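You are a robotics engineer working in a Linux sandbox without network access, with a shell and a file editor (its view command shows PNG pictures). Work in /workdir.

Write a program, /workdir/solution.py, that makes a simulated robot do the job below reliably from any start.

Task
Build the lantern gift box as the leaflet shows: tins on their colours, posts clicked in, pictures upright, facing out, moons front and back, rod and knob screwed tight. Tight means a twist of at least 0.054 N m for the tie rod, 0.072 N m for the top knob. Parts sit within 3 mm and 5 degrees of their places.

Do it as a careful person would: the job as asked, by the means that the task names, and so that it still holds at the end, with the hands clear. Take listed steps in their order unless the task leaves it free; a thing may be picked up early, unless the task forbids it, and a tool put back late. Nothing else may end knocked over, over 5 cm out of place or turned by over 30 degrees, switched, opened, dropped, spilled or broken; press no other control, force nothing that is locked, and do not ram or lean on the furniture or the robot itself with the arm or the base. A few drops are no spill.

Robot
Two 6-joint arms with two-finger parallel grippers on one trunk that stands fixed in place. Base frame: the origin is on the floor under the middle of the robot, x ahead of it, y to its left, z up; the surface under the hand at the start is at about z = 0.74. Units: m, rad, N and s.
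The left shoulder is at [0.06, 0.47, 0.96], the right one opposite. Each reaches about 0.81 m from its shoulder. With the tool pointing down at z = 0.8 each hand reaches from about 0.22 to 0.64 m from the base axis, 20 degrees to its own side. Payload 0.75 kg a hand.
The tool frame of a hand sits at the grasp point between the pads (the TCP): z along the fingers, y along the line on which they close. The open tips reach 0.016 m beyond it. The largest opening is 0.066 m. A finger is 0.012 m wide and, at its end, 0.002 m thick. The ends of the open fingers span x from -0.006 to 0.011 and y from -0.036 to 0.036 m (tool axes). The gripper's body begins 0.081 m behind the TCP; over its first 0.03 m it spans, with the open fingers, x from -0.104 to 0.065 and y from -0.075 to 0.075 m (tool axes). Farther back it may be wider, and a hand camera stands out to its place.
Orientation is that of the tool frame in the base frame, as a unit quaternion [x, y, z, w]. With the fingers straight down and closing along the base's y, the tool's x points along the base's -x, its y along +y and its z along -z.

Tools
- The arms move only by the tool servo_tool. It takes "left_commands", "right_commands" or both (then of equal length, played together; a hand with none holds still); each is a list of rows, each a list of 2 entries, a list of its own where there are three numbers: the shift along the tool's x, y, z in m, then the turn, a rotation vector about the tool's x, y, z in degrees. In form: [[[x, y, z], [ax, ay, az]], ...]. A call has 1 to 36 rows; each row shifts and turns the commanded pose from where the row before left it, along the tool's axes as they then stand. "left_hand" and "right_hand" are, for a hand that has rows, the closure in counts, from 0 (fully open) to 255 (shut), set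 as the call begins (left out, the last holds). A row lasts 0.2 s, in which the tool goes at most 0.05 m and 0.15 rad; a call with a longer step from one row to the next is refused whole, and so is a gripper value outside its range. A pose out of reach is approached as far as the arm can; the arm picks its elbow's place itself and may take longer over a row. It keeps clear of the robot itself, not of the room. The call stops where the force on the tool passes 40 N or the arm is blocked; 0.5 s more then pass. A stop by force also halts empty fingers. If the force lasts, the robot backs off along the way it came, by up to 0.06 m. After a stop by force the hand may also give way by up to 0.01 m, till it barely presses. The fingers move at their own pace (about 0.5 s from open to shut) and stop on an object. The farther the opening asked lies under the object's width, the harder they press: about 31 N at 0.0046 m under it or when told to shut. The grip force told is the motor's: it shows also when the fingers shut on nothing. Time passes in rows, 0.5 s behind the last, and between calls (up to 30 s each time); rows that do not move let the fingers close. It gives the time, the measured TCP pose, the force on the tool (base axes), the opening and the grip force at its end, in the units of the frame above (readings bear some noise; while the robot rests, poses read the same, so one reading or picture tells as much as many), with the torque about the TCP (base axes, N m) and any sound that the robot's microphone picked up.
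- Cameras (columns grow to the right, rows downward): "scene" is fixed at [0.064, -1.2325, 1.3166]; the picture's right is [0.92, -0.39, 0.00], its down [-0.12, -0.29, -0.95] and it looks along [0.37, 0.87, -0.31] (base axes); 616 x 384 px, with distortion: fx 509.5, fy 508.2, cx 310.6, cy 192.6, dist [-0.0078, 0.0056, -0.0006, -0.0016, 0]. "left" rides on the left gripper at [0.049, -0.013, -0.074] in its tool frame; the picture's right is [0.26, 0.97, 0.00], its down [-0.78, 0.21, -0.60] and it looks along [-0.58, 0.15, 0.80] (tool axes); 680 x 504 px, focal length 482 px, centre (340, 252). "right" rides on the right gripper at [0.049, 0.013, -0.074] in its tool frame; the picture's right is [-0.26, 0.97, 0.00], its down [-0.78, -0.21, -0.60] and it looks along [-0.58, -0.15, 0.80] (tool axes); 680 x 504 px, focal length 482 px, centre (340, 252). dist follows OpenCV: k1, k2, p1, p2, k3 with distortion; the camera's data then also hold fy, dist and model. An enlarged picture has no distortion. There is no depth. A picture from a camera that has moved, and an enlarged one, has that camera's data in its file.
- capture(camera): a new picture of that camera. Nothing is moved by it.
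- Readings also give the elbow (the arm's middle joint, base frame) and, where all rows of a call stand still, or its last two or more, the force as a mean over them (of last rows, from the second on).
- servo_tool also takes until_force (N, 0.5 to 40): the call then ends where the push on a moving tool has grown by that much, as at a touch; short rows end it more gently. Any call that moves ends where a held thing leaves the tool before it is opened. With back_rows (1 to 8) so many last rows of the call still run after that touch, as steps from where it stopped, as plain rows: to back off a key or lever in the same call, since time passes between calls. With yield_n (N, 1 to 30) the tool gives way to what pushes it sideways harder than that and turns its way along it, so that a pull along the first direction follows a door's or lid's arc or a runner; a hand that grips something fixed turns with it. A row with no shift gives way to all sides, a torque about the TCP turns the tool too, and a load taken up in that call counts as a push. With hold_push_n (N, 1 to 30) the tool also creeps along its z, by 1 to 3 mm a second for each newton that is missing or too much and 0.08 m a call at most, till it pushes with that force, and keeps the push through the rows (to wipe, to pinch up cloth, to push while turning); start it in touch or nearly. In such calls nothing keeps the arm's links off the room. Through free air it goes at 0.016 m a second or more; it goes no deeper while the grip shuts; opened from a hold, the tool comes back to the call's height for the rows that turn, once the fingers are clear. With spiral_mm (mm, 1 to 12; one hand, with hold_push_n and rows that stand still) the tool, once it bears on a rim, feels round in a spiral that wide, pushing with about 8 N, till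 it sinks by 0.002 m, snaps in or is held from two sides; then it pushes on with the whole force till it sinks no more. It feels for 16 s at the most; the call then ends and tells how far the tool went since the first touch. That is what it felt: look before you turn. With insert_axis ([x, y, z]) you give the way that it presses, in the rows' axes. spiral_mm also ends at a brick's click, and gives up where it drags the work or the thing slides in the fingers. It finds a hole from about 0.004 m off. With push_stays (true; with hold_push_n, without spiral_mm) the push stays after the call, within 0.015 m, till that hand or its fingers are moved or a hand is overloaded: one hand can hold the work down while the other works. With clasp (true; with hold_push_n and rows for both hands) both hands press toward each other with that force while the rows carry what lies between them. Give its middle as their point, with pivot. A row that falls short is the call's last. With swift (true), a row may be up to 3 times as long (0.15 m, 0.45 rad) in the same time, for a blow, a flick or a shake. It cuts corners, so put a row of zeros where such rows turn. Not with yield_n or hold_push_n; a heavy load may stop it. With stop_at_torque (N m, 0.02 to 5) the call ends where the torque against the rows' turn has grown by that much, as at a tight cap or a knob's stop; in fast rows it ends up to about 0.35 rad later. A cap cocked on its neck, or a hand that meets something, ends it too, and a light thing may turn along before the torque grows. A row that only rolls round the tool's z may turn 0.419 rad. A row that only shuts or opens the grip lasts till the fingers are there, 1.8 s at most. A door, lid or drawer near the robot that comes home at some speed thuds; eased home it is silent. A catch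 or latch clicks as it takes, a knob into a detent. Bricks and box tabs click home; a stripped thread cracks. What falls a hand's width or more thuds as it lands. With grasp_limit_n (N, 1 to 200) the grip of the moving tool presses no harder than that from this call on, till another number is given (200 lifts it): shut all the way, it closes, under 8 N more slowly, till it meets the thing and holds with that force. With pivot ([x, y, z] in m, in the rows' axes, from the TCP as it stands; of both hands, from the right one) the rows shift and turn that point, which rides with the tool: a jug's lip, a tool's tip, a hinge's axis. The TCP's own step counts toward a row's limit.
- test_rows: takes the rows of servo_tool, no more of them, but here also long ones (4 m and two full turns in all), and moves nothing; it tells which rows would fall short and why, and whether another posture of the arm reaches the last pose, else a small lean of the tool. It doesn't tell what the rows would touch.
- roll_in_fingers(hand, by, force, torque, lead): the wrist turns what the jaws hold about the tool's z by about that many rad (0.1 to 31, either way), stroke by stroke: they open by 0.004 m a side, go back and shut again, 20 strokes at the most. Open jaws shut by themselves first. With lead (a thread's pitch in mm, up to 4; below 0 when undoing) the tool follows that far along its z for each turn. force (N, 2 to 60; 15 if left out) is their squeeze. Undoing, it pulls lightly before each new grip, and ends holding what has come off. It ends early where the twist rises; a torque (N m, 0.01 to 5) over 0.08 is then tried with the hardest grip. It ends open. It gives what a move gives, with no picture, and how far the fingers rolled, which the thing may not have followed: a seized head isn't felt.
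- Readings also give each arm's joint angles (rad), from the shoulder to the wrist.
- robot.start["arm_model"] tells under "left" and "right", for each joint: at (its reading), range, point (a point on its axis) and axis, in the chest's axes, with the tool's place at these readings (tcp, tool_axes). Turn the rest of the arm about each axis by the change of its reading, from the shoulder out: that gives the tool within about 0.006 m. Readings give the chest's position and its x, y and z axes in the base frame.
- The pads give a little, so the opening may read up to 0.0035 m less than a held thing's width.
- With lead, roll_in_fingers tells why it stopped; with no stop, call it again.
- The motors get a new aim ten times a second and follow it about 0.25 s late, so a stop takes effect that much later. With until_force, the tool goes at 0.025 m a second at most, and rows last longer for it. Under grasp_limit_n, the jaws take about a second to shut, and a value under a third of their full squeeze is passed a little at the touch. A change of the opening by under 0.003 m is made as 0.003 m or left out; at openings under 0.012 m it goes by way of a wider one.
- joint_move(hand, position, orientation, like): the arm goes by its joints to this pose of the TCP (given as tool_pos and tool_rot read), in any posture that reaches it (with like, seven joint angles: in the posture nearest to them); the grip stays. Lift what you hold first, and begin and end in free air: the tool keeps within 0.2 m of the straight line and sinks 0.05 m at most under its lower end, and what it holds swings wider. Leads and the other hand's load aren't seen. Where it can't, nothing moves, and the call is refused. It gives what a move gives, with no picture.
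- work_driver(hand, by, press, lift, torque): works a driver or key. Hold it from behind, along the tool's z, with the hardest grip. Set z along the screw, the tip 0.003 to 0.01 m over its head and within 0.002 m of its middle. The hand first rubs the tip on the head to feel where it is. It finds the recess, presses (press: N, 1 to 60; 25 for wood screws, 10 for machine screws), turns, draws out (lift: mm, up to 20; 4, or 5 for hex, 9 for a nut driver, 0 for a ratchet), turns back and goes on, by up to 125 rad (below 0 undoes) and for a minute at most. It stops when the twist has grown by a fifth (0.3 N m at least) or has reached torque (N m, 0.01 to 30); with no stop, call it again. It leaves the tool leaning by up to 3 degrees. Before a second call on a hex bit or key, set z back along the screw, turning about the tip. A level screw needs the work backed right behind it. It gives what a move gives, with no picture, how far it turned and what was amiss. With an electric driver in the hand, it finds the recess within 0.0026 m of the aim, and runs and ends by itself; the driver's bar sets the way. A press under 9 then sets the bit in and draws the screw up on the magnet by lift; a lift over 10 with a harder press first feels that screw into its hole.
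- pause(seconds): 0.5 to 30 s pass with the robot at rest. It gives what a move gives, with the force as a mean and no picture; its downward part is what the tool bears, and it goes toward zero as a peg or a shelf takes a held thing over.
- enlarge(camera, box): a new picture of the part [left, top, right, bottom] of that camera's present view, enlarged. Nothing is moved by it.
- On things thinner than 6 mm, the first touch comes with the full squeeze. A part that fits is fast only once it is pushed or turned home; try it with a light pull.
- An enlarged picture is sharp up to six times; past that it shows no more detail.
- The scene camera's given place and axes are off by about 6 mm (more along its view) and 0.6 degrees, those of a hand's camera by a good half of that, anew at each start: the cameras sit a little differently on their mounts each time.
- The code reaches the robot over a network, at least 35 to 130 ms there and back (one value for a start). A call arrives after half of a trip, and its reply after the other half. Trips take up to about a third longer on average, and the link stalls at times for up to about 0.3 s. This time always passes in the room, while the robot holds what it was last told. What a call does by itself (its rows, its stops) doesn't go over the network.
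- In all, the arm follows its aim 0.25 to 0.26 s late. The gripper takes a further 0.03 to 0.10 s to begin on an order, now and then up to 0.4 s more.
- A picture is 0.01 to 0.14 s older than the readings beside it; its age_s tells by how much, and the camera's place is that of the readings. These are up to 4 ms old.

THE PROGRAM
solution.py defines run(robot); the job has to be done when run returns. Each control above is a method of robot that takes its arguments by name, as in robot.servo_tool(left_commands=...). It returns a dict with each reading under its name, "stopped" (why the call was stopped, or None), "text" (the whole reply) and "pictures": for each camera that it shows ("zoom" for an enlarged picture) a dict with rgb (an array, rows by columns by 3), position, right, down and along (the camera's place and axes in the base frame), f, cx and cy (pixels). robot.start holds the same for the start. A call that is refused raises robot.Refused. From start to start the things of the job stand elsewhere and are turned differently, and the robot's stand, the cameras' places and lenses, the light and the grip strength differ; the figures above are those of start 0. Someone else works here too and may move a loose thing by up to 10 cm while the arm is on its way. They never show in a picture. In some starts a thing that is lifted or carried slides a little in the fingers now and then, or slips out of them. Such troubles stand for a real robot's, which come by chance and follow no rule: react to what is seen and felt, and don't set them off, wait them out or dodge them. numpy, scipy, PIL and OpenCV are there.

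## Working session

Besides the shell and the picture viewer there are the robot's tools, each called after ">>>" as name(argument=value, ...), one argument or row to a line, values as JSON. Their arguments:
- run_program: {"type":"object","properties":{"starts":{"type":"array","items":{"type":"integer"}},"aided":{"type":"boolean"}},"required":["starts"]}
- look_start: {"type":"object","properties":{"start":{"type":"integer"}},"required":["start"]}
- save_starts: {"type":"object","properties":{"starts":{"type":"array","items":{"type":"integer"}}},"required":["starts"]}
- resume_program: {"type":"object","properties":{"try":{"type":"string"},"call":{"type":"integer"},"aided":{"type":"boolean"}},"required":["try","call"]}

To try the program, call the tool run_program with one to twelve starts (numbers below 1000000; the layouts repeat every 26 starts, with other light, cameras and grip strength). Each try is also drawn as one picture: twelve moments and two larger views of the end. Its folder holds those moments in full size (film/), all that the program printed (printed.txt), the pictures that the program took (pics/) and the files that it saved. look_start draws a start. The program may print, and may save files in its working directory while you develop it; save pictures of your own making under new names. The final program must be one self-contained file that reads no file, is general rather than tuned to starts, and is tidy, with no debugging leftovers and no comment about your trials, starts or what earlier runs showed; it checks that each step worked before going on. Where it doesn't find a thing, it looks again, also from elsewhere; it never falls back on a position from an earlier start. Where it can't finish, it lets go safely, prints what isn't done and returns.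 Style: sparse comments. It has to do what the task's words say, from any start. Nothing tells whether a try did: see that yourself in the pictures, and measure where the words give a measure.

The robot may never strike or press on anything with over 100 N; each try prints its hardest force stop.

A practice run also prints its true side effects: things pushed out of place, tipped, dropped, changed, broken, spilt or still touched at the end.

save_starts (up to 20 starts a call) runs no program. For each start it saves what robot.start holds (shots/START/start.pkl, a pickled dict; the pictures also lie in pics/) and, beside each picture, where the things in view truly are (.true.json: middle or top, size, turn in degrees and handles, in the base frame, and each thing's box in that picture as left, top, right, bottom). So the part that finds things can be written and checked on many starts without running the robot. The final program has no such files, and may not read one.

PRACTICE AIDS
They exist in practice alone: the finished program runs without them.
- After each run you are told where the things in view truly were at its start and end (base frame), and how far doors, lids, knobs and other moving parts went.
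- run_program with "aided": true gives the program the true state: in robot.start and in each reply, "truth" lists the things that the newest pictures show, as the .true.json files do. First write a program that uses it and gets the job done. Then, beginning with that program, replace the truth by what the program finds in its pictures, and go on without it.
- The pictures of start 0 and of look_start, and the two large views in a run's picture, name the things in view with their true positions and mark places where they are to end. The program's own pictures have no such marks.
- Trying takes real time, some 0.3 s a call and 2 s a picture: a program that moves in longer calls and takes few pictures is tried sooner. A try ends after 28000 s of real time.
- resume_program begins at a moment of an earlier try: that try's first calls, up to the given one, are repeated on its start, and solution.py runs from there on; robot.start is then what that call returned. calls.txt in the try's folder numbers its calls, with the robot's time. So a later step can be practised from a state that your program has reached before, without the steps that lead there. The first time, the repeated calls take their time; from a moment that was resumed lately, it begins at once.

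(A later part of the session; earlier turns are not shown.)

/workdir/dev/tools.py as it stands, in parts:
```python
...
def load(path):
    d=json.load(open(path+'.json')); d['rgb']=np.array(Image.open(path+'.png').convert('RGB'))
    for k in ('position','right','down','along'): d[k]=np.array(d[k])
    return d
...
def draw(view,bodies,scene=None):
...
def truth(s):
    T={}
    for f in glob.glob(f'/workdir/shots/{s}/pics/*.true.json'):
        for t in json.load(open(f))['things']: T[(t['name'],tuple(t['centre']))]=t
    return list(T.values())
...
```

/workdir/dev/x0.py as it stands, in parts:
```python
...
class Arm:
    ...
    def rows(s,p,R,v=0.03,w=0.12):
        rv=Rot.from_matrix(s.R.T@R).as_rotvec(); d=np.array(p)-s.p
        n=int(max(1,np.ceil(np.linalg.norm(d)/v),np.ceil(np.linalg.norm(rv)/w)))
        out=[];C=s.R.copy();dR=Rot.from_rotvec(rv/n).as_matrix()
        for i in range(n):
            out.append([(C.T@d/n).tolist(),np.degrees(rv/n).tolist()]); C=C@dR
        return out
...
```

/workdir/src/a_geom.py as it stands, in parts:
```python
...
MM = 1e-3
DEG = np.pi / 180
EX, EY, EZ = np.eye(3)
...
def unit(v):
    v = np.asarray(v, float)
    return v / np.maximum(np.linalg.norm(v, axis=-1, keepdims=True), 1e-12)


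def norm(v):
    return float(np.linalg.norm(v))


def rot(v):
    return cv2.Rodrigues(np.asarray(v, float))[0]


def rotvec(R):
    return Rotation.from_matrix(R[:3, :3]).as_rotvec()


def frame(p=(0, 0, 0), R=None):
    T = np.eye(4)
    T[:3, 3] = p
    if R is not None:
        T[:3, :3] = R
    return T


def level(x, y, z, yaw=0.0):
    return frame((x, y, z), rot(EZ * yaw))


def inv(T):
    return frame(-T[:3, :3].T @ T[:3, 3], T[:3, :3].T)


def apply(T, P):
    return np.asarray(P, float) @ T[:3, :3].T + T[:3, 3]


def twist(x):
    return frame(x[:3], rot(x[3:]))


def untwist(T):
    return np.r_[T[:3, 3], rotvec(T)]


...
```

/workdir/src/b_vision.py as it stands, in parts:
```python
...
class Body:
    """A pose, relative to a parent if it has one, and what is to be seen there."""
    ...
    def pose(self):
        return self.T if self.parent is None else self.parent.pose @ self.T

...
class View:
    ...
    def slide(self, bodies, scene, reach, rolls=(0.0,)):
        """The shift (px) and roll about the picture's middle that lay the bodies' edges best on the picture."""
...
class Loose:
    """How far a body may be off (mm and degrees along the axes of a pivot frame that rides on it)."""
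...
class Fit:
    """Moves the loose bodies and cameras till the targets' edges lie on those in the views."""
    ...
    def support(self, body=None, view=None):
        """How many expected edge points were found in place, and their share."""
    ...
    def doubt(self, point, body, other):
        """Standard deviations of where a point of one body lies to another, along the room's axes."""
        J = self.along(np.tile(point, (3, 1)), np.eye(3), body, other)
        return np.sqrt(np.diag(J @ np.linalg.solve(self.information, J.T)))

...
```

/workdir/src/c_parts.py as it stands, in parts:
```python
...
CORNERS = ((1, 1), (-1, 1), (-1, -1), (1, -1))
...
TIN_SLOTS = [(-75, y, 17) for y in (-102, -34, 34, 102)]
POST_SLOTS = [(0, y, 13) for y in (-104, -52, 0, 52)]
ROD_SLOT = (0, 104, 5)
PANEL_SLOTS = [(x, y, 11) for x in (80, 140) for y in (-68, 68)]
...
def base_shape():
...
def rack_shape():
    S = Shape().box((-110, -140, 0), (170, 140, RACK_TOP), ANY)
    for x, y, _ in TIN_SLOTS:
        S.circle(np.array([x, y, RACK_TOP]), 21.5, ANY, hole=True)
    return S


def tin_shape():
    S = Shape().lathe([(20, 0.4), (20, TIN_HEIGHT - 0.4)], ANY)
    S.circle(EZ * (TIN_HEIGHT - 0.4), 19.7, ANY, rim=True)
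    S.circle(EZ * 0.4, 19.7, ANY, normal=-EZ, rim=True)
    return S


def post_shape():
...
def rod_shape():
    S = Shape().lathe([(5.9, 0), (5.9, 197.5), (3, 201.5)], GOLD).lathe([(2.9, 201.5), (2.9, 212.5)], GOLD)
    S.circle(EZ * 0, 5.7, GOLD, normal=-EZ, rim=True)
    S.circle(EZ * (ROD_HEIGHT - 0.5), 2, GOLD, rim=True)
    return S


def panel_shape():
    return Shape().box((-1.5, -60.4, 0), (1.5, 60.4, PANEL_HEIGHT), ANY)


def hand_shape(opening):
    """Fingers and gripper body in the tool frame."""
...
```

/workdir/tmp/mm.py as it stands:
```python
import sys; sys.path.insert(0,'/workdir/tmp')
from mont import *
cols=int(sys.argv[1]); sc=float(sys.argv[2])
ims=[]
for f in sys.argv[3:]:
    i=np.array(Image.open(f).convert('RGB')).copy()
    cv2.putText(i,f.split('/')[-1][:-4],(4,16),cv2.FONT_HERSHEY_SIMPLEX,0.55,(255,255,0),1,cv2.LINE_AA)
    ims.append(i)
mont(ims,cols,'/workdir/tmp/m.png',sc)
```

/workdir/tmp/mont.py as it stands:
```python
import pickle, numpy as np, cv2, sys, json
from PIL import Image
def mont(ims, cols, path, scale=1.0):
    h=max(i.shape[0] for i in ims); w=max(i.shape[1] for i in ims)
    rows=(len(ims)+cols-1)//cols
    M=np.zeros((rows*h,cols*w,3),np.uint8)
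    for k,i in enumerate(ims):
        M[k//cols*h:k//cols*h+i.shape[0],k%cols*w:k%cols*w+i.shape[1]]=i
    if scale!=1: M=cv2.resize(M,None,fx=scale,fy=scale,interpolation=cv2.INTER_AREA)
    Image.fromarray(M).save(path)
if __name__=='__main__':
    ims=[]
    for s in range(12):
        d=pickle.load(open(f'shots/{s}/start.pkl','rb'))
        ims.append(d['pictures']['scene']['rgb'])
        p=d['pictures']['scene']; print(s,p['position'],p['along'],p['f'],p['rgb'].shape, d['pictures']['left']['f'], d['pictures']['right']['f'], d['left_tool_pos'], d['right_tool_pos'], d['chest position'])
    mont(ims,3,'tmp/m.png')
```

View /workdir/start0/pics/000_scene.png

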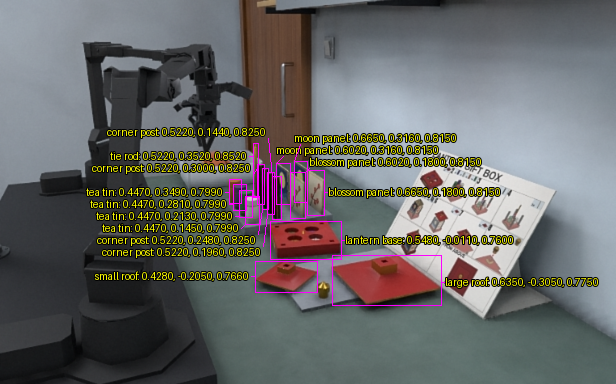

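```bash
cd /workdir && cat tmp/mrack2.py; cat tmp/mrack.py | head -50; python -c "
import pickle
s,log=pickle.load(open('runs/009_start0/cal.pkl','rb'))
print(s.keys())
for t in s['truth']: print({k:v for k,v in t.items() if k!='box'})
print(log[0][1]['text'])
print(log[0][2].keys())
"; ls runs/004_start24/pics runs/006_start0/pics
```

```text
__name__='x'; exec(open('tmp/mrack.py').read())
D='runs/006_start0/pics/'
TINC={'white':BRIGHT,'green':ANY,'purple':ANY,'orange':WARM}
rack=Body('rack',T=level(.522,.248,.74))
names=['tin%d'%i for i in range(4)]+['post%d'%i for i in range(4)]+['rod']+['panel%d'%i for i in range(4)]
B={n:Body(n,parent=rack) for n in names}
def build(p):
    S=Shape().box((p['x0'],-p['y1'],0),(p['x1'],p['y1'],p['H']),ANY)
    for y in (-102,-34,34,102): S.circle(np.array([p['tx'],y,p['H']]),p['wr'],BRIGHT,hole=True)
    rack.shape=S
    for i in range(4):
        S=Shape().lathe([(p['tr'],0),(p['tr'],83)],ANY); S.circle(np.array([0,0,p['th']]),p['tr']-.3,ANY,rim=True)
        B['tin%d'%i].shape=S; B['tin%d'%i].T=level(p['tx']*MM,(p['ty']+(i-1.5)*68)*MM,.017)
        S=Shape()
        for a,b in itertools.product((1,-1),(1,-1)):
            lo,hi=np.sort([[a*p['g'],b*p['g']],[a*p['pw'],b*p['pw']]],0); S.box((*lo,14),(*hi,p['ph']),DARK)
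        S.box((-p['c'],-p['c'],14),(p['c'],p['c'],p['ph']-.3))
        for a in range(4):
            R=rot(EZ*a*np.pi/2); S.line(R@[p['c'],-2,p['ph']],R@[p['c'],2,p['ph']],R@-EX,EZ,contrast=GOLD)
        B['post%d'%i].shape=S; B['post%d'%i].T=level(0,(i-2)*.052,.013)
        S=Shape().box((-p['pt'],-p['pl'],0),(p['pt'],p['pl'],p['pH']),ANY)
        B['panel%d'%i].shape=S
        B['panel%d'%i].T=frame((p['px0' if i<2 else 'px1']*MM,(p['py']*(1 if i%2 else -1))*MM,.011),rot(EY*DEG*p['lean%d'%i]))
    S=Shape().lathe([(p['rr'],0),(p['rr'],p['r1']),(3,p['r2'])],GOLD).lathe([(p['rt'],p['r2']),(p['rt'],p['r3']-1)],GOLD); S.circle(np.array([0,0,p['r3']]),2,ANY)
    B['rod'].shape=S; B['rod'].T=frame((p['rx']*MM,p['ry']*MM,.005),rot(np.array([p['ra'],p['rb'],0])*DEG))
    tg=[rack]+list(B.values()); return tg,tg+hands
par=dict(x0=-110,x1=165,y1=140,H=25,tx=-75,ty=-1,wr=21.5,tr=20,th=83.7,g=2.3,pw=9,ph=144,c=5,pt=1.5,pl=60.5,pH=128,px0=80,px1=140,py=68,lean0=0,lean1=0,lean2=2.7,lean3=2.7,rr=6,r1=193,r2=198,r3=212,rt=3,rx=0,ry=104,ra=0,rb=0)
hands=[];V=[]
for n in ('002','008','014','020'):
    d=load(D+n+'_left'); cam=Body('c',T=campose(d)); V.append(View(d,cam))
build(par)
po=lambda i,z=.897:[.522,.144+.052*i,z]; ti=lambda i:[.447,.145+.068*i,.841]
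f=lambda U,o:(np.array(U)-o)/1.35-.5
pnp(V[0],[po(1),po(2),po(3),ti(1),ti(2),[.602,.1195,.879],[.602,.3765,.879]],f([(222,446),(381,471),(530,495),(328,168),(529,213),(46,518),(642,600)],(0,0)))
pnp(V[1],[po(0),po(1),po(2),ti(0),ti(1),[.602,.1195,.879]],f([(1512,318),(1372,278),(1200,229),(1378,473),(1216,448),(1595,118)],(918,0)))
pnp(V[2],[po(0),po(1),po(2),po(3),ti(1),ti(2),[.522,.352,.765]],f([(72,1217),(219,1239),(362,1259),(495,1278),(291,1036),(513,1076),(630,1000)],(0,680)))
pnp(V[3],[po(2),po(3),[.522,.352,.957],[.602,.3765,.879],[.665+.003,.3765,.879],[.668,.2555,.879],[.602,.3765,.765]],f([(983,753),(1169,792),(1309,1008),(1378,924),(1357,987),(1122,944),(1406,735)],(918,680)))
print(V[0].onto(f((783,111),0),.765)-[.522,.248,.74],V[2].onto(f((874,889),(0,680)),.765)-[.522,.248,.74])
Mc=M['left'].copy(); Mc[:3,3]+=np.array([-4.1,1.65,1.4])*MM
FS=fingers(66,-4,1.5)
for n,k in (('003',0),('004',0),('009',1),('010',1),('015',2),('016',2),('021',3)): V.append(View(load(D+n+'_zoom'),V[k].camera))
for v in V:
    h=Body('h',FS,inv(Mc),v.camera)
    v.clear=(lambda P,scene,owner=None,margin=.0008,v=v,h=h:View.clear(v,P,scene+[h],owner,margin))
lo=lambda:[Loose(v.camera,10,3) for v in V[:4]]
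tg,sc=build(par); Fit(V[:4],tg[1:],lo(),sc)
par=tune(build,par,['x0','y1','H'],V[:4],lo,2,(8,6))
par=tune(build,par,[k for k in par if k!='x1'],V,lo,5,(3,2))
mont([draw(v,tg) for v in V[:6]+V[-3:]],3,'tmp/m.png',.85)
for v,n in zip(V,('002','008','014','020')):
    T=campose(load(D+n+'_left'))@inv(M['left']); U=v.camera.pose@inv(Mc); print((U[:3,3]-T[:3,3])*1000,rotvec(U@inv(T))/DEG,rotvec(inv(T)@U)/DEG)
for f in ('src/a_geom.py','src/b_vision.py','dev/tools.py'): exec(open(f).read())
M=pickle.load(open('tmp/mount.pkl','rb'))
def fingers(opening,dx=0,dz=0):
    S=Shape()
    for s in (-1,1):
        def at(*p): return (np.array(p,float).reshape(-1,3)+[dx,opening/2,dz])*[1,s,1]
        A,B,C,E,F=at(13.5,0,13.6, 3.4,0,13.6, -16.8,5.5,-40, 13.35,1.55,13.6, 23.8,25.4,-40)
        S.solid(np.vstack([A,B,C,E,F,at(3.4,1.5,13.6, 23.8,5.5,-40, -16.8,25,-40, -26,9,-66, -26,28,-66, 24,9,-66, 24,28,-66)]))
        S.solid(np.vstack([at(x,y,z) for y in (6.5,28) for x,z in ((22,-40),(31,-46),(35,-55),(32,-64),(22,-68))]))
        for a,b,t in ((A,B,1),(B,C,.6),(E,F,.5)):
            S.line(a,a+t*(b-a),(A+B+C+F)/4-a,EX*.5-EZ,contrast=DARK)
    return S
if __name__=='__main__':
  offs=[]
  for s in range(26):
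    st=pickle.load(open(f'shots/{s}/start.pkl','rb'))
    for side in ('left','right'):
        hand=Body('h',fingers(66)); cam=Body('c',T=M[side].copy(),parent=hand); v=View(st['pictures'][side],cam)
        lo=Loose(cam,3,.3)
        sh,_=v.slide([hand],[],45); cam.T=cam.T@frame(np.r_[-sh/v.f*.1,0])
        F=Fit([v],[hand],[lo],[],(20,12,6,3,2))
        offs.append(np.r_[(cam.T[:3,3]-M[side][:3,3])*1000,rotvec(cam.T[:3,:3]@M[side][:3,:3].T)/DEG,F.support()[1]])
  offs=np.array(offs); print(offs[:8]); print(offs.mean(0),offs.std(0),np.sort(offs[:,-1])[:8])
dict_keys(['stopped', 'text', 'time', 'left_tool_pos', 'left_tool_rot', 'left_wrist_force', 'left_torque', 'left_opening', 'left_grasp_force', 'left_joint angles', 'left_elbow', 'right_tool_pos', 'right_tool_rot', 'right_wrist_force', 'right_torque', 'right_opening', 'right_grasp_force', 'right_joint angles', 'right_elbow', 'chest position', 'chest axes', 'truth', 'pictures', 'arm_model'])
{'name': 'lantern base', 'centre': [0.548, -0.011, 0.76], 'size': [0.17, 0.17, 0.041], 'yaw': -102.0, 'tilt': 0, 'foot_top_z': [0.74, 0.781]}
{'name': 'tea tin', 'centre': [0.447, 0.213, 0.799], 'size': [0.04, 0.04, 0.084], 'yaw': -90.0, 'tilt': 0, 'foot_top_z': [0.757, 0.841]}
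{'name': 'tea tin', 'centre': [0.447, 0.349, 0.799], 'size': [0.04, 0.04, 0.084], 'yaw': -90.0, 'tilt': 0, 'foot_top_z': [0.757, 0.841]}
{'name': 'tea tin', 'centre': [0.447, 0.145, 0.799], 'size': [0.04, 0.04, 0.084], 'yaw': -90.0, 'tilt': 0, 'foot_top_z': [0.757, 0.841]}
{'name': 'tea tin', 'centre': [0.447, 0.281, 0.799], 'size': [0.04, 0.04, 0.084], 'yaw': -90.0, 'tilt': 0, 'foot_top_z': [0.757, 0.841]}
{'name': 'moon panel', 'centre': [0.602, 0.316, 0.815], 'size': [0.121, 0.003, 0.128], 'yaw': -90.0, 'tilt': 0, 'foot_top_z': [0.751, 0.879]}
{'name': 'blossom panel', 'centre': [0.602, 0.18, 0.815], 'size': [0.121, 0.003, 0.128], 'yaw': -90.0, 'tilt': 0, 'foot_top_z': [0.751, 0.879]}
{'name': 'moon panel', 'centre': [0.665, 0.316, 0.815], 'size': [0.121, 0.003, 0.128], 'yaw': -90.0, 'tilt': 3, 'foot_top_z': [0.751, 0.879]}
{'name': 'blossom panel', 'centre': [0.665, 0.18, 0.815], 'size': [0.121, 0.003, 0.128], 'yaw': -90.0, 'tilt': 3, 'foot_top_z': [0.751, 0.879]}
{'name': 'large roof', 'centre': [0.635, -0.305, 0.775], 'size': [0.188, 0.188, 0.052], 'yaw': -91.0, 'tilt': 0, 'foot_top_z': [0.749, 0.801]}
{'name': 'small roof', 'centre': [0.428, -0.205, 0.766], 'size': [0.108, 0.108, 0.035], 'yaw': 127.0, 'tilt': 0, 'foot_top_z': [0.749, 0.784]}
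{'name': 'corner post', 'centre': [0.522, 0.3, 0.825], 'size': [0.018, 0.018, 0.144], 'yaw': -90.0, 'tilt': 0, 'foot_top_z': [0.753, 0.897]}
{'name': 'corner post', 'centre': [0.522, 0.248, 0.825], 'size': [0.018, 0.018, 0.144], 'yaw': -90.0, 'tilt': 0, 'foot_top_z': [0.753, 0.897]}
{'name': 'corner post', 'centre': [0.522, 0.196, 0.825], 'size': [0.018, 0.018, 0.144], 'yaw': -90.0, 'tilt': 0, 'foot_top_z': [0.753, 0.897]}
{'name': 'corner post', 'centre': [0.522, 0.144, 0.825], 'size': [0.018, 0.018, 0.144], 'yaw': -90.0, 'tilt': 0, 'foot_top_z': [0.753, 0.897]}
{'name': 'tie rod', 'centre': [0.522, 0.352, 0.852], 'size': [0.012, 0.012, 0.214], 'yaw': -90.0, 'tilt': 0, 'foot_top_z': [0.745, 0.958]}
time: 4.7
left_tool_pos: [0.3142, 0.1298, 1.011]
left_tool_rot: [-0.112, 0.992, 0.01, 0.05]
left_wrist_force: [-4.1, 5.0, -2.4]
left_mean force: [-3.52, 6.1, -2.49]
left_torque: [-0.09, 0.06, -0.09]
left_opening: 0.0659
left_grasp_force: 0.1
left_joint angles: [0.974, 0.209, 0.0, 1.466, -0.098, 1.44, 1.211]
left_elbow: [0.1278, 0.3699, 1.2411]
right_tool_pos: [0.3019, -0.3498, 1.0801]
right_tool_rot: [0.004, 1.0, 0.006, -0.002]
right_wrist_force: [4.1, 2.4, 2.3]
right_mean force: [4.22, 3.05, 2.34]
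right_torque: [0.0, -0.06, -0.08]
right_opening: 0.0659
right_grasp_force: 0.0
right_joint angles: [0.452, -0.293, 0.0, 1.813, 0.012, 1.62, 0.459]
right_elbow: [0.033, -0.483, 1.264]
left joints allow a turn about the tool's z of: [4.189, -1.745]
chest position: [-0.0, 0.0, 0.9601]
chest axes: [[1.0, 0.0, 0.0], [0.0, 1.0, 0.0], [0.0, 0.0, 1.0]]
dict_keys(['position', 'right', 'down', 'along', 'f', 'cx', 'cy', 'age_s', 'rgb'])
runs/004_start24/pics:
000_left.json
000_left.png
000_right.json
000_right.png
000_scene.json
000_scene.png
001_zoom.json
001_zoom.png
002_zoom.json
002_zoom.png
003_zoom.json
003_zoom.png
004_zoom.json
004_zoom.png
005_zoom.json
005_zoom.png
006_zoom.json
006_zoom.png
007_zoom.json
007_zoom.png

runs/006_start0/pics:
000_left.json
000_left.png
000_right.json
000_right.png
000_scene.json
000_scene.png
002_left.json
002_left.png
003_zoom.json
003_zoom.png
004_zoom.json
004_zoom.png
008_left.json
008_left.png
009_zoom.json
009_zoom.png
010_zoom.json
010_zoom.png
014_left.json
014_left.png
015_zoom.json
015_zoom.png
016_zoom.json
016_zoom.png
020_left.json
020_left.png
021_zoom.json
021_zoom.png
024_right.json
024_right.png
025_zoom.json
025_zoom.png
027_zoom.json
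027_zoom.png
030_right.json
030_right.png
031_zoom.json
031_zoom.png
032_zoom.json
032_zoom.png
036_right.json
036_right.png
037_zoom.json
037_zoom.png
041_right.json
041_right.png
043_right.json
043_right.png
047_right.json
047_right.png
```

```bash
cd /workdir && python tmp/mm.py 3 0.9 runs/004_start24/pics/00{1,2,3,4,5,7}_zoom.png && python -c "
from PIL import Image; print(Image.open('tmp/m.png').size)"
```

```text
(1663, 693)
```

View /workdir/tmp/m.png

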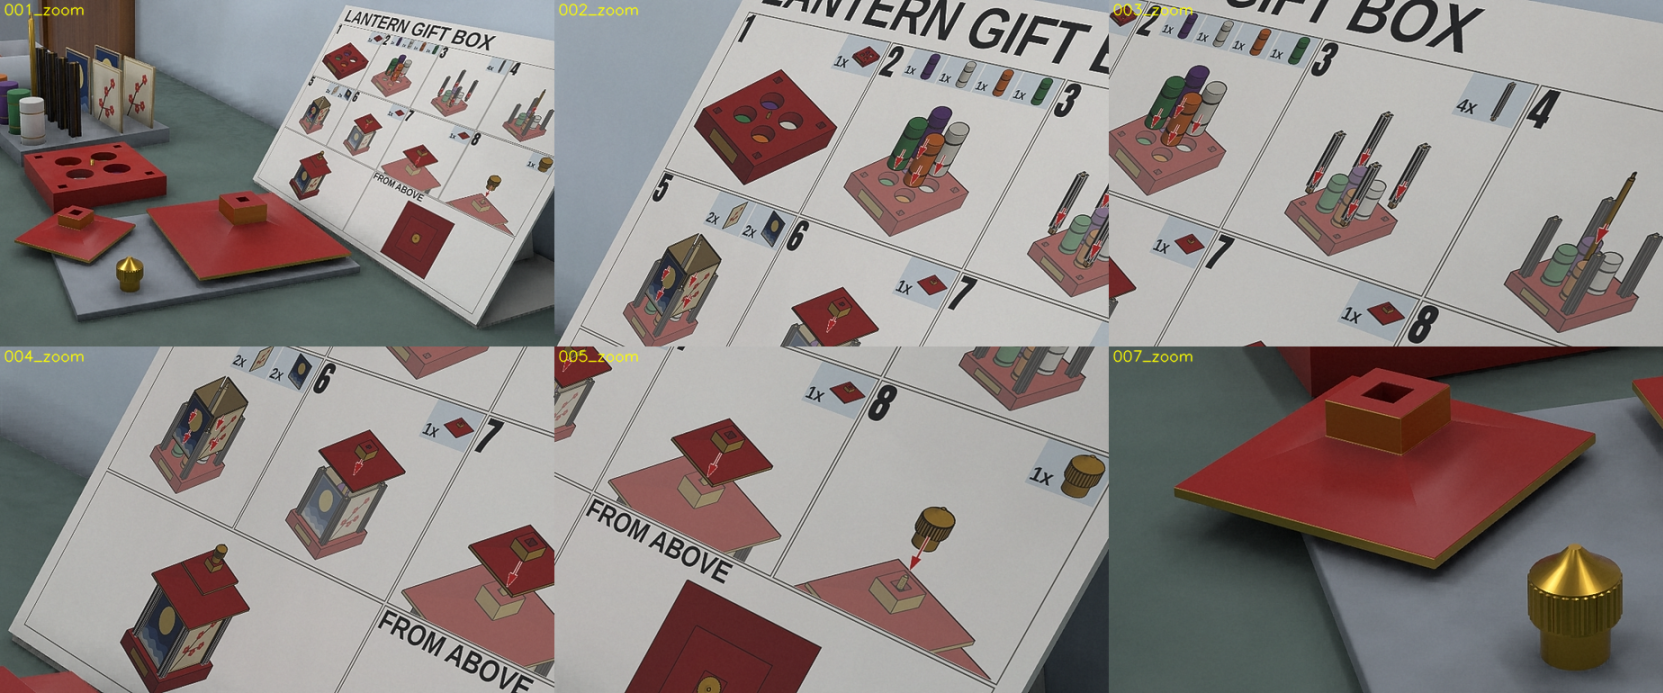

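```bash
cd /workdir && cat > tmp/cal1.py <<'EOF'
for f in ('src/a_geom.py','src/b_vision.py','src/c_parts.py','dev/tools.py'): exec(open(f).read())
M=pickle.load(open('tmp/mount.pkl','rb'))
def toolpose(r,side): return frame(r[side+'_tool_pos'],Rotation.from_quat(r[side+'_tool_rot']).as_matrix())
out={}
for s in (0,3,6,9):
    st,log=pickle.load(open(f'runs/009_start{s}/cal.pkl','rb'))
    tr=truth(s); g=lambda n:[t for t in tr if t['name']==n]
    b=g('lantern base')[0]; base=Body('base',base_shape(),level(*b['centre'][:2],.74,b['yaw']*DEG))
    posts=np.array(sorted([t['centre'] for t in g('corner post')],key=lambda c:c[1])); rod=np.array(g('tie rod')[0]['centre'])
    d=rod-posts[0]; yaw=np.arctan2(-d[0],d[1]); c=(posts.sum(0)+rod)/5
    rack=Body('rack',rack_shape(),level(c[0],c[1],.74,yaw))
    items=[Body('t',tin_shape(),frame(np.array(p)*MM),rack) for p in TIN_SLOTS]+[Body('p',post_shape(),frame(np.array(p)*MM),rack) for p in POST_SLOTS]+[Body('r',rod_shape(),frame(np.array(ROD_SLOT)*MM),rack)]
    pan=[Body('n',panel_shape(),frame(np.array(p)*MM,rot(EY*DEG*(2.7 if p[0]>100 else 0))),rack) for p in PANEL_SLOTS]
    for side in ('left','right'):
        L=[l for l in log if l[0]==side]
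        hand=Body('h',hand_shape(66)); cam=Body('c',T=M[side].copy(),parent=hand)
        views=[View(l[2],cam) for l in L[:12]]
        sh=np.median([v.slide([hand],[],45)[0] for v in views],0); cam.T=cam.T@frame(np.r_[-sh/views[0].f*.1,0])
        F=Fit(views,[hand],[Loose(cam,3,.3)],[],(20,12,6,3,2))
        print(s,side,'mount',untwist(inv(M[side])@cam.T)/np.r_[[MM]*3,[DEG]*3],F.support())
        tg=[base] if side=='right' else items+pan[:2]+[rack]
        scene=[base,rack,hand]+items+pan
        err=np.eye(4); rows=[]; ims=[]
        for _,r,pic in L:
            Tr=toolpose(r,side); best=None
            for e0 in (err,np.eye(4)):
                hand.T=Tr@e0; v=View(pic,cam)
                sh,roll=v.slide(tg,scene,60,np.arange(-6,7,1.5)*DEG)
                C=cam.pose@frame(R=rot(-EZ*roll)); C=cam.pose@frame(R=rot([sh[1]/v.f,-sh[0]/v.f,0])@rot(-EZ*roll)); hand.T=C@inv(cam.T)
                F=Fit([v],tg,[Loose(hand,10,4)],scene,(12,8,5,3,2))
                if best is None or F.support()[1]>best[0]: best=(F.support()[1],hand.T.copy(),F.doubt(hand.place,hand,base))
                if best[0]>.7: break
            hand.T=best[1]; e=inv(Tr)@hand.T
            if best[0]>.6: err=e
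            rows.append((np.array(r[side+'_joint angles']),Tr,hand.T.copy(),best[0],best[2]))
            ims.append(draw(v,tg,scene))
        out[s,side]=(rows,st['arm_model'][side],cam.T.copy())
        print(np.array([r[3] for r in rows]).round(2))
        if s==0 and side=='left': mont(ims[:6],3,'tmp/m.png',.8)
pickle.dump(out,open('tmp/cal1.pkl','wb'))
EOF
time python tmp/cal1.py
```

```text
0 left mount [ 0.658  2.654  3.761 -0.094 -0.075 -0.146] (1957, 0.9426782273603083)
[0.79 0.73 0.83 0.76 0.7  0.88 0.71 0.73 0.83 0.82 0.72 0.73 0.85 0.83 0.73 0.72 0.82 0.75 0.78 0.74 0.85 0.71 0.82 0.74]
0 right mount [ 1.036  1.946 -1.754  0.099 -0.145 -0.136] (1969, 0.9825349301397206)
[0.99 0.99 1.   0.95 0.99 0.99 0.99 0.99 1.   0.99 0.96 1.   0.98 0.98 0.99 0.99 0.97 1.   0.99 0.98 0.99 0.99 0.99 1.  ]
3 left mount [-2.527 -3.874 -8.08   0.246  0.53  -0.186] (1801, 0.9439203354297694)
[0.79 0.73 0.84 0.74 0.75 0.85 0.68 0.73 0.83 0.84 0.72 0.73 0.83 0.83 0.73 0.73 0.82 0.75 0.82 0.72 0.85 0.72 0.85 0.74]
3 right mount [ 0.536 -2.002  7.118  0.025 -0.332  0.022] (2215, 0.9923835125448028)
[0.99 0.99 0.99 0.98 1.   1.   0.99 0.98 0.99 0.99 0.99 0.99 0.97 0.97 0.99 0.99 0.98 1.   0.99 0.99 0.99 0.99 0.99 0.99]
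6 left mount [ 1.23   3.524 -0.582  0.26   0.343  0.223] (1914, 0.9437869822485208)
[0.78 0.72 0.76 0.6  0.63 0.71 0.61 0.6  0.8  0.79 0.59 0.65 0.79 0.72 0.67 0.66 0.76 0.56 0.76 0.57 0.84 0.68 0.79 0.56]
6 right mount [ 0.196  2.73   1.341  0.548 -0.811 -0.496] (2022, 0.9911764705882353)
[0.99 0.98 0.96 0.96 0.99 0.99 0.98 0.99 0.98 0.99 0.98 0.98 0.97 0.98 0.98 0.99 0.98 0.98 0.97 0.98 0.98 0.98 0.97 0.98]
9 left mount [-1.856  0.028 -1.183  0.487  0.621 -0.053] (1983, 0.9607558139534884)
[0.8  0.73 0.83 0.73 0.71 0.87 0.67 0.75 0.82 0.82 0.71 0.72 0.84 0.82 0.71 0.73 0.83 0.75 0.79 0.72 0.83 0.67 0.83 0.71]
9 right mount [-4.2    1.739 -3.372  0.262 -0.121  0.063] (1885, 0.9578252032520326)
[0.98 0.92 0.98 0.92 0.97 0.95 0.98 0.92 0.92 0.98 0.96 0.94 0.93 0.98 0.93 0.92 0.99 0.94 0.93 0.96 0.97 0.98 0.93 0.98]
real	1m18.356s
user	1m17.617s
sys	0m0.667s
```

```bash
cd /workdir && cat > tmp/cal2.py <<'EOF'
for f in ('src/a_geom.py','src/b_vision.py','src/c_parts.py','dev/tools.py'): exec(open(f).read())
out=pickle.load(open('tmp/cal1.pkl','rb'))
idx=[0,1,3,4,5,6]
class K:
    def __init__(s,m):
        s.at=np.array(m['at'])[idx]; s.pt=np.array(m['point'])[idx]+[0,0,.9601]; s.ax=unit(np.array(m['axis'])[idx]); s.T=frame(np.array(m['tcp'])+[0,0,.9601],Rotation.from_matrix(np.array(m['tool_axes']).T).as_matrix())
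    def chain(s,q):
        T=np.eye(4); P=[];A=[]
        for p,a,d in zip(s.pt,s.ax,q-s.at):
            P.append(apply(T,p)); A.append(T[:3,:3]@a); R=rot(a*d); T=T@frame(p-R@p,R)
        return T@s.T,np.array(P),np.array(A)
U=np.r_[[MM]*3,[DEG]*3]
if __name__=='__main__':
  for (s,side),(rows,m,C) in out.items():
    k=K(m)
    d=np.array([untwist(inv(k.chain(r[0][idx])[0])@r[1])/U for r in rows]); print(s,side,'fk vs reading',d.mean(0),d.std(0))
    e=np.array([untwist(inv(r[1])@r[2])/U for r in rows]); print('   tool-frame err',e.mean(0),e.std(0))
    w=np.array([np.r_[r[2][:3,3]-r[1][:3,3],rotvec(r[2]@inv(r[1]))]/U for r in rows]); print('   world err',w.mean(0),w.std(0),'doubt',np.mean([r[4] for r in rows],0)*1000)
    dq=[]
    for r in rows:
        T,P,A=k.chain(r[0][idx]); J=np.c_[np.cross(A,T[:3,3]-P),A].T
        dq.append(np.linalg.solve(J,np.r_[r[2][:3,3]-r[1][:3,3],rotvec(r[2]@inv(r[1]))])/DEG)
    print('   joint err',np.mean(dq,0),np.std(dq,0))
EOF
python tmp/cal2.py
```

```text
0 left fk vs reading [ 0.026  0.064  0.015  0.011 -0.007  0.01 ] [0.26  0.219 0.282 0.057 0.066 0.07 ]
   tool-frame err [-1.273  0.183  0.529  0.111 -0.351  2.811] [0.56  0.53  0.396 0.305 0.194 0.048]
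   world err [ 1.221 -0.607 -0.528 -0.196 -0.397 -2.802] [0.434 0.378 0.462 0.235 0.261 0.06 ] doubt [0.271 0.239 0.233]
   joint err [ 0.004 -0.072  0.217 -0.053 -0.595 -2.806] [0.103 0.194 0.333 0.161 0.272 0.123]
0 right fk vs reading [-0.049 -0.104  0.103 -0.012 -0.021  0.012] [0.316 0.274 0.387 0.059 0.067 0.058]
   tool-frame err [-1.061  0.65   2.063 -0.593 -0.115  2.078] [0.273 0.659 0.378 0.176 0.229 0.104]
   world err [ 0.081  1.004 -1.97   0.489  0.641 -2.019] [1.098 0.332 0.491 0.112 0.188 0.055] doubt [0.527 0.512 0.617]
   joint err [-0.17   0.177  0.122  0.641 -0.273  1.817] [0.113 0.114 0.213 0.159 0.32  0.135]
3 left fk vs reading [ 0.066 -0.029  0.026  0.005 -0.001 -0.007] [0.287 0.24  0.303 0.059 0.072 0.057]
   tool-frame err [-1.202  0.988 -0.562  1.581  0.421 -2.783] [1.024 1.567 0.636 1.178 1.733 0.247]
   world err [ 0.361  0.601  0.542 -1.523  2.127  2.765] [0.358 2.298 0.67  0.546 0.224 0.2  ] doubt [0.302 0.266 0.261]
   joint err [-1.32   0.675 -0.969  2.41   1.434  1.321] [0.268 0.395 0.444 0.154 0.326 0.309]
3 right fk vs reading [ 0.026 -0.12   0.058  0.011 -0.021  0.011] [0.282 0.26  0.337 0.039 0.074 0.055]
   tool-frame err [ 4.305 -3.468  4.189 -1.525  2.451 -2.758] [3.041 4.29  1.377 2.099 1.116 0.089]
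   world err [ 1.512 -6.762 -4.475 -2.253  2.652  2.849] [1.959 1.969 1.382 0.657 0.846 0.47 ] doubt [0.506 0.382 0.516]
   joint err [-0.892  2.119 -2.56   0.293  4.208 -3.699] [0.169 0.459 1.035 0.178 0.727 0.24 ]
6 left fk vs reading [ 0.005 -0.018  0.091 -0.002 -0.004 -0.019] [0.263 0.206 0.309 0.059 0.064 0.068]
   tool-frame err [-0.763 -1.847 -0.525  1.716 -1.146 -1.21 ] [2.365 1.407 0.954 1.388 1.942 0.407]
   world err [-1.434 -2.487  0.401 -2.99   0.875  1.16 ] [1.388 1.113 1.087 0.268 0.638 0.242] doubt [0.347 0.308 0.304]
   joint err [-0.983 -0.727  0.948  2.977 -1.337  0.175] [0.252 0.279 0.551 0.251 0.368 0.344]
6 right fk vs reading [ 0.048 -0.047  0.255 -0.003 -0.017  0.003] [0.271 0.305 0.277 0.053 0.065 0.053]
   tool-frame err [ 0.117 -1.17   1.739 -2.41  -0.33  -2.428] [0.88  2.39  1.38  0.911 1.893 0.505]
   world err [ 0.051 -1.13  -1.652  1.788  2.572  2.382] [0.603 2.548 1.39  0.8   0.522 0.286] doubt [0.458 0.498 0.569]
   joint err [-1.383  0.646 -0.679  3.065  1.145 -4.196] [0.145 0.499 0.911 0.12  0.667 0.151]
9 left fk vs reading [ 0.019  0.019 -0.05  -0.009 -0.005  0.017] [0.229 0.172 0.337 0.061 0.067 0.064]
   tool-frame err [-2.058  3.727  0.862  0.74   1.195  0.021] [3.077 2.591 0.77  1.86  1.19  0.096]
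   world err [ 2.856  3.796 -0.84   0.419  2.431 -0.007] [1.766 2.969 0.66  0.776 0.371 0.192] doubt [0.273 0.239 0.23 ]
   joint err [-1.171  1.595 -1.869  0.898  2.708 -1.249] [0.481 0.391 0.58  0.158 0.388 0.487]
9 right fk vs reading [-0.09   0.112  0.128 -0.007  0.023 -0.008] [0.299 0.267 0.419 0.061 0.056 0.06 ]
   tool-frame err [-1.889  0.438  1.253 -0.604 -0.361 -1.861] [0.575 0.984 0.611 0.16  0.262 0.131]
   world err [ 0.235  2.112 -1.129  0.4    0.316  1.842] [0.601 0.519 0.76  0.326 0.516 0.209] doubt [0.586 0.446 0.631]
   joint err [-0.127  0.374 -0.383  0.788 -0.002 -2.184] [0.087 0.237 0.502 0.147 0.487 0.205]
```

```bash
cd /workdir && cat > tmp/cal3.py <<'EOF'
__name__='x'; exec(open('tmp/cal2.py').read())
def torques(k,q):
    T,P,A=k.chain(q); G=-EZ*9.81
    masses=[(1,0.8,(P[1]+P[2])/2),(2,0.9,(P[2]+P[4])/2),(5,0.9,apply(T,[0,0,-.11]))]
    return np.array([sum(m*np.cross(c-P[j],G)@A[j] for i,m,c in masses if i>=j) for j in range(6)])
def run(terms,verbose=False):
  res=[]
  for (s,side),(rows,m,C) in out.items():
    k=K(m); Q=np.array([r[0][idx] for r in rows]); tau=np.array([torques(k,q) for q in Q]); dirs=np.sign(np.diff(np.vstack([Q[:1],Q]),axis=0))
    sig=dict(off=[2*DEG]*6,world=[.001,.001,.0005,.05*DEG,.05*DEG,.4*DEG],mount=[.001]*3+[.2*DEG]*3,sag=[.005]*6,gain=[.01]*6,back=[.3*DEG]*6,sgn=[.3*DEG]*6,link=[.001]*9,sin=[.01]*12)
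    S=np.concatenate([sig[t] for t in terms]); cut=np.cumsum([0]+[len(sig[t]) for t in terms])
    piv=frame((.52,.25 if side=='left' else -.05,.77))
    def r(x,prior=True):
        x=x*S; p={t:x[a:b] for t,a,b in zip(terms,cut,cut[1:])}; E=[]
        for row,q,t,d in zip(rows,Q,tau,dirs):
            dq=p.get('off',0)+p.get('sag',0)*t+p.get('gain',0)*(q-Q.mean(0))+p.get('back',0)*d+p.get('sgn',0)*np.tanh(t/.05)
            if 'sin' in p: dq=dq+p['sin'][:6]*np.sin(q)+p['sin'][6:]*np.cos(q)
            T0,P,A=k.chain(q); T=k.chain(q+dq)[0]@inv(T0)@row[1]
            if 'mount' in p: T=T@twist(p['mount'])
            if 'world' in p: T=piv@twist(p['world'])@inv(piv)@T
            pt=apply(inv(row[2]),piv[:3,3])
            E.append(np.r_[(T[:3,3]-row[2][:3,3])/MM,rotvec(T@inv(row[2]))/DEG,(apply(T,pt)-piv[:3,3])/MM])
        E=np.array(E)
        return np.r_[(E[:,3:]/[.1,.1,.1,.4,.4,.4]).ravel(),x/S] if prior else E
    x=least_squares(r,np.zeros(len(S))).x; E=r(x,False); res.append(E.std(0))
    if verbose:
        print(s,side,E.std(0).round(2))
        for t,a,b in zip(terms,cut,cut[1:]):
            if t not in('world',): print('    ',t,((x*S)[a:b]/(U if t=='mount' else DEG)).round(2))
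  print(terms,np.mean(res,0).round(2))
run(['off','world','mount'])
for t in ('sag','gain','back','sgn','sin'): run(['off','world','mount',t])
run(['off','world','mount','sag','back'],True)
EOF
time python tmp/cal3.py
```

```text
['off', 'world', 'mount'] [0.41 0.36 0.47 0.09 0.09 0.06 0.28 0.31 0.36]
['off', 'world', 'mount', 'sag'] [0.42 0.39 0.47 0.09 0.09 0.06 0.27 0.31 0.35]
['off', 'world', 'mount', 'gain'] [0.41 0.41 0.46 0.09 0.09 0.06 0.25 0.29 0.35]
['off', 'world', 'mount', 'back'] [0.41 0.37 0.47 0.09 0.09 0.06 0.26 0.3  0.35]
['off', 'world', 'mount', 'sgn'] [0.41 0.36 0.47 0.09 0.09 0.06 0.27 0.29 0.36]
['off', 'world', 'mount', 'sin'] [0.4  0.41 0.46 0.09 0.09 0.05 0.25 0.28 0.34]
0 left [0.24 0.27 0.34 0.08 0.06 0.04 0.2  0.31 0.25]
     off [ 0.1  -0.02  0.48 -0.2  -0.48 -2.68]
     mount [-1.04  0.18 -0.13  0.22 -0.16  0.03]
     sag [ 0.    0.01 -0.1   0.07  0.01 -0.  ]
     back [ 0.   -0.01  0.    0.   -0.01  0.  ]
0 right [0.27 0.23 0.38 0.05 0.05 0.04 0.27 0.22 0.29]
     off [-0.2   0.26 -0.26  0.41  0.15  1.37]
     mount [-1.42 -0.5   1.17 -0.33 -0.15  0.01]
     sag [-0.   -0.02  0.04  0.04  0.06 -0.  ]
     back [ 0.    0.01  0.01 -0.01 -0.01 -0.  ]
3 left [0.34 0.37 0.41 0.09 0.07 0.06 0.25 0.31 0.28]
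     off [-0.93  0.34 -0.26  2.11  1.29  2.01]
     mount [-1.66  0.21 -0.08  0.28 -0.15 -0.02]
     sag [ 0.   -0.   -0.05  0.03 -0.15  0.  ]
     back [-0.01  0.01  0.01  0.    0.01  0.  ]
3 right [0.45 0.39 0.54 0.09 0.09 0.06 0.23 0.31 0.38]
     off [-0.79  0.95  0.18  0.14  3.47 -3.23]
     mount [-1.18 -0.69  0.67 -0.2  -0.21 -0.03]
     sag [-0.   -0.01 -0.18 -0.    0.03 -0.  ]
     back [-0.01 -0.    0.03  0.01  0.01  0.  ]
6 left [0.85 0.63 0.73 0.15 0.18 0.07 0.22 0.35 0.66]
     off [-0.9  -0.27  0.23  2.8  -1.17  0.19]
     mount [-0.87  0.54 -0.98  0.11 -0.14  0.02]
     sag [-0.    0.03  0.   -0.29  0.02  0.  ]
     back [ 0.    0.02  0.   -0.02 -0.02 -0.01]
6 right [0.48 0.46 0.51 0.09 0.09 0.07 0.23 0.25 0.31]
     off [-1.25  0.11  0.56  2.96  0.98 -3.4 ]
     mount [-1.43  0.02  0.42 -0.24 -0.18 -0.04]
     sag [-0.    0.   -0.1  -0.14  0.21  0.  ]
     back [ 0.   -0.   -0.01  0.01 -0.01  0.03]
9 left [0.26 0.4  0.33 0.08 0.05 0.05 0.3  0.35 0.21]
     off [-0.84  0.58 -0.25  0.75  2.35 -0.38]
     mount [-1.88 -0.11  0.04  0.19 -0.2  -0.  ]
     sag [-0.   -0.04  0.02 -0.14 -0.11 -0.  ]
     back [-0.03 -0.01  0.01  0.    0.02 -0.04]
9 right [0.44 0.41 0.52 0.08 0.1  0.07 0.33 0.27 0.35]
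     off [-0.05  0.37 -0.78  0.5   0.   -1.89]
     mount [-0.77  0.12  0.11 -0.31 -0.2  -0.02]
     sag [-0.   -0.01  0.13  0.12  0.    0.  ]
     back [-0.01  0.01  0.01  0.    0.01  0.  ]
['off', 'world', 'mount', 'sag', 'back'] [0.42 0.4  0.47 0.09 0.09 0.06 0.25 0.3  0.34]
real	2m40.924s
user	2m40.918s
sys	0m0.128s
```

```bash
cd /workdir && cat > tmp/lay.py <<'EOF'
for f in ('src/a_geom.py','src/b_vision.py','src/c_parts.py','dev/tools.py'): exec(open(f).read())
ims=[]
for s in range(26):
    tr=truth(s); g=lambda n:[t for t in tr if t['name']==n]
    im=np.full((300,220,3),255,np.uint8); px=lambda P:np.array([[(p[0]-.15)*330,(0.45-p[1])*330] for p in P]).round().astype(np.int32)
    def sq(c,yaw,hx,hy,col):
        P=apply(level(c[0],c[1],0,yaw),[(a*hx,b*hy,0) for a,b in CORNERS]); cv2.polylines(im,[px(P)],True,col,1,cv2.LINE_AA); return P
    posts=np.array(sorted([t['centre'] for t in g('corner post')],key=lambda c:c[1])); rod=np.array(g('tie rod')[0]['centre'])
    d=rod-posts[0]; yaw=np.arctan2(-d[0],d[1]); c=(posts.sum(0)+rod)/5
    R=sq(c+[.03*np.cos(yaw),.03*np.sin(yaw),0],yaw,.14,.14,(90,90,90))
    b=g('lantern base')[0]; sq(b['centre'],b['yaw']*DEG,.085,.085,(255,0,0))
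    l=g('large roof')[0]; sq(l['centre'],l['yaw']*DEG,.094,.094,(0,0,255))
    m=g('small roof')[0]; S=sq(m['centre'],m['yaw']*DEG,.054,.054,(0,150,0))
    sq((.28,0),0,.085,.085,(255,180,180))
    gap=min(norm(p-R[2]) for a,e in zip(S,np.roll(S,1,0)) for p in np.linspace(a,e,20))
    print(s,'gap %.0f'%(gap*1000),b['centre'],b['yaw'],b['foot_top_z'],'rack',c[:2].round(3),'small',m['centre'],m['tilt'],'large',l['centre'][:2])
    cv2.putText(im,str(s),(3,15),0,.5,(0,0,0)); ims.append(im)
ims+=[ims[0]*0]*2
Image.fromarray(np.vstack([np.hstack(ims[i*7:i*7+7]) for i in range(4)])).save('tmp/m.png')
st=pickle.load(open('shots/0/start.pkl','rb')); print(st['arm_model']['right']); print({k:v for k,v in st['pictures']['left'].items() if k!='rgb'})
EOF
python tmp/lay.py
```

```text
0 gap 239 [0.548, -0.011, 0.76] -102.0 [0.74, 0.781] rack [0.522 0.248] small [0.428, -0.205, 0.766] 0 large [0.635, -0.305]
1 gap 257 [0.52, -0.028, 0.76] -99.0 [0.74, 0.781] rack [0.536 0.256] small [0.454, -0.204, 0.766] 0 large [0.624, -0.258]
2 gap 317 [0.49, -0.017, 0.76] 10.0 [0.74, 0.781] rack [0.536 0.269] small [0.448, -0.253, 0.766] 0 large [0.64, -0.245]
3 gap 254 [0.481, -0.016, 0.76] 88.0 [0.74, 0.781] rack [0.527 0.245] small [0.459, -0.202, 0.766] 0 large [0.63, -0.24]
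4 gap 246 [0.49, -0.005, 0.76] -169.0 [0.74, 0.781] rack [0.518 0.258] small [0.444, -0.188, 0.766] 0 large [0.632, -0.247]
5 gap 224 [0.53, 0.003, 0.76] -87.0 [0.74, 0.781] rack [0.518 0.25 ] small [0.446, -0.189, 0.766] 0 large [0.629, -0.247]
6 gap 252 [0.529, -0.109, 0.76] -172.0 [0.74, 0.781] rack [0.535 0.153] small [0.438, -0.314, 0.766] 0 large [0.64, -0.345]
7 gap 295 [0.556, -0.121, 0.76] -3.0 [0.74, 0.781] rack [0.524 0.153] small [0.451, -0.34, 0.766] 0 large [0.624, -0.365]
8 gap 246 [0.543, -0.003, 0.76] -96.0 [0.74, 0.781] rack [0.525 0.254] small [0.46, -0.19, 0.766] 0 large [0.62, -0.26]
9 gap 245 [0.516, -0.007, 0.76] -91.0 [0.74, 0.781] rack [0.517 0.243] small [0.422, -0.196, 0.766] 0 large [0.637, -0.246]
10 gap 233 [0.533, 0.0, 0.76] 88.0 [0.74, 0.781] rack [0.53 0.26] small [0.428, -0.168, 0.766] 0 large [0.64, -0.245]
11 gap 232 [0.616, -0.118, 0.76] 177.0 [0.74, 0.781] rack [0.53 0.16] small [0.44, -0.27, 0.766] 0 large [0.625, -0.343]
12 gap 255 [0.492, -0.101, 0.76] -102.0 [0.74, 0.781] rack [0.542 0.161] small [0.426, -0.298, 0.766] 0 large [0.593, -0.395]
13 gap 282 [0.492, -0.108, 0.76] 11.0 [0.74, 0.781] rack [0.539 0.159] small [0.426, -0.327, 0.766] 0 large [0.625, -0.344]
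14 gap 277 [0.5, -0.122, 0.76] 83.0 [0.74, 0.781] rack [0.547 0.157] small [0.457, -0.31, 0.766] 0 large [0.623, -0.366]
15 gap 239 [0.559, -0.064, 0.76] -93.0 [0.74, 0.781] rack [0.541 0.205] small [0.435, -0.245, 0.766] 0 large [0.623, -0.322]
16 gap 283 [0.548, -0.067, 0.76] -159.0 [0.74, 0.781] rack [0.53 0.21] small [0.459, -0.269, 0.766] 0 large [0.626, -0.321]
17 gap 256 [0.527, -0.011, 0.76] -103.0 [0.74, 0.781] rack [0.522 0.253] small [0.424, -0.194, 0.766] 0 large [0.64, -0.245]
18 gap 233 [0.523, 0.002, 0.76] -176.0 [0.74, 0.781] rack [0.533 0.26 ] small [0.437, -0.19, 0.766] 0 large [0.64, -0.245]
19 gap 269 [0.53, -0.021, 0.76] -73.0 [0.74, 0.781] rack [0.528 0.253] small [0.47, -0.203, 0.766] 0 large [0.64, -0.245]
20 gap 269 [0.492, -0.057, 0.76] -67.0 [0.74, 0.781] rack [0.53 0.21] small [0.47, -0.253, 0.766] 0 large [0.64, -0.295]
21 gap 270 [0.534, -0.019, 0.76] 15.0 [0.74, 0.781] rack [0.519 0.257] small [0.428, -0.222, 0.766] 0 large [0.64, -0.245]
22 gap 303 [0.572, -0.053, 0.76] -93.0 [0.74, 0.781] rack [0.547 0.198] small [0.431, -0.3, 0.766] 0 large [0.622, -0.364]
23 gap 269 [0.627, -0.128, 0.76] 173.0 [0.74, 0.781] rack [0.53 0.16] small [0.47, -0.303, 0.766] 0 large [0.64, -0.345]
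24 gap 223 [0.518, -0.015, 0.76] -179.0 [0.74, 0.781] rack [0.528 0.251] small [0.438, -0.198, 0.766] 0 large [0.627, -0.274]
25 gap 287 [0.621, -0.116, 0.76] -13.0 [0.74, 0.781] rack [0.53  0.161] small [0.43, -0.325, 0.766] 0 large [0.64, -0.345]
{'at': [1.06692, 0.35797, 0.0, 1.05854, 0.00052, 1.74603, 1.05907], 'range': [[-3.05433, 3.05433], [-1.81514, 1.22173], [0.0, 0.0], [0.03491, 3.10669], [-3.05433, 3.05433], [-1.8326, 2.19911], [-3.05433, 3.05433]], 'point': [[0.06, -0.47, -0.0481], [0.06, -0.47, 0.0], [0.06, -0.47, 0.0], [0.1377, -0.3291, 0.2601], [0.2331, -0.1561, 0.2909], [0.2808, -0.0695, 0.3062], [0.2797, -0.0714, 0.2015]], 'axis': [[0.0, 0.0, 1.0], [-0.8757, 0.4828, 0.0], [0.0, 0.0, 0.0], [-0.8757, 0.4828, 0.0], [0.4771, 0.8653, 0.1537], [-0.8757, 0.4828, 0.0005], [-0.0105, -0.0181, -0.9998]], 'slides': [False, False, False, False, False, False, False], 'tcp': [0.2788, -0.0731, 0.1065], 'tool_axes': [[-0.9999, -0.0071, 0.0099], [-0.0073, 0.9998, -0.018], [-0.0097, -0.0181, -0.9998]]}
{'position': array([0.293, 0.23 , 1.109]), 'right': array([-0.255,  0.967,  0.016]), 'down': array([0.784, 0.197, 0.589]), 'along': array([ 0.566,  0.162, -0.808]), 'f': 482.1, 'cx': 340.0, 'cy': 252.0, 'age_s': 0.017}
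```

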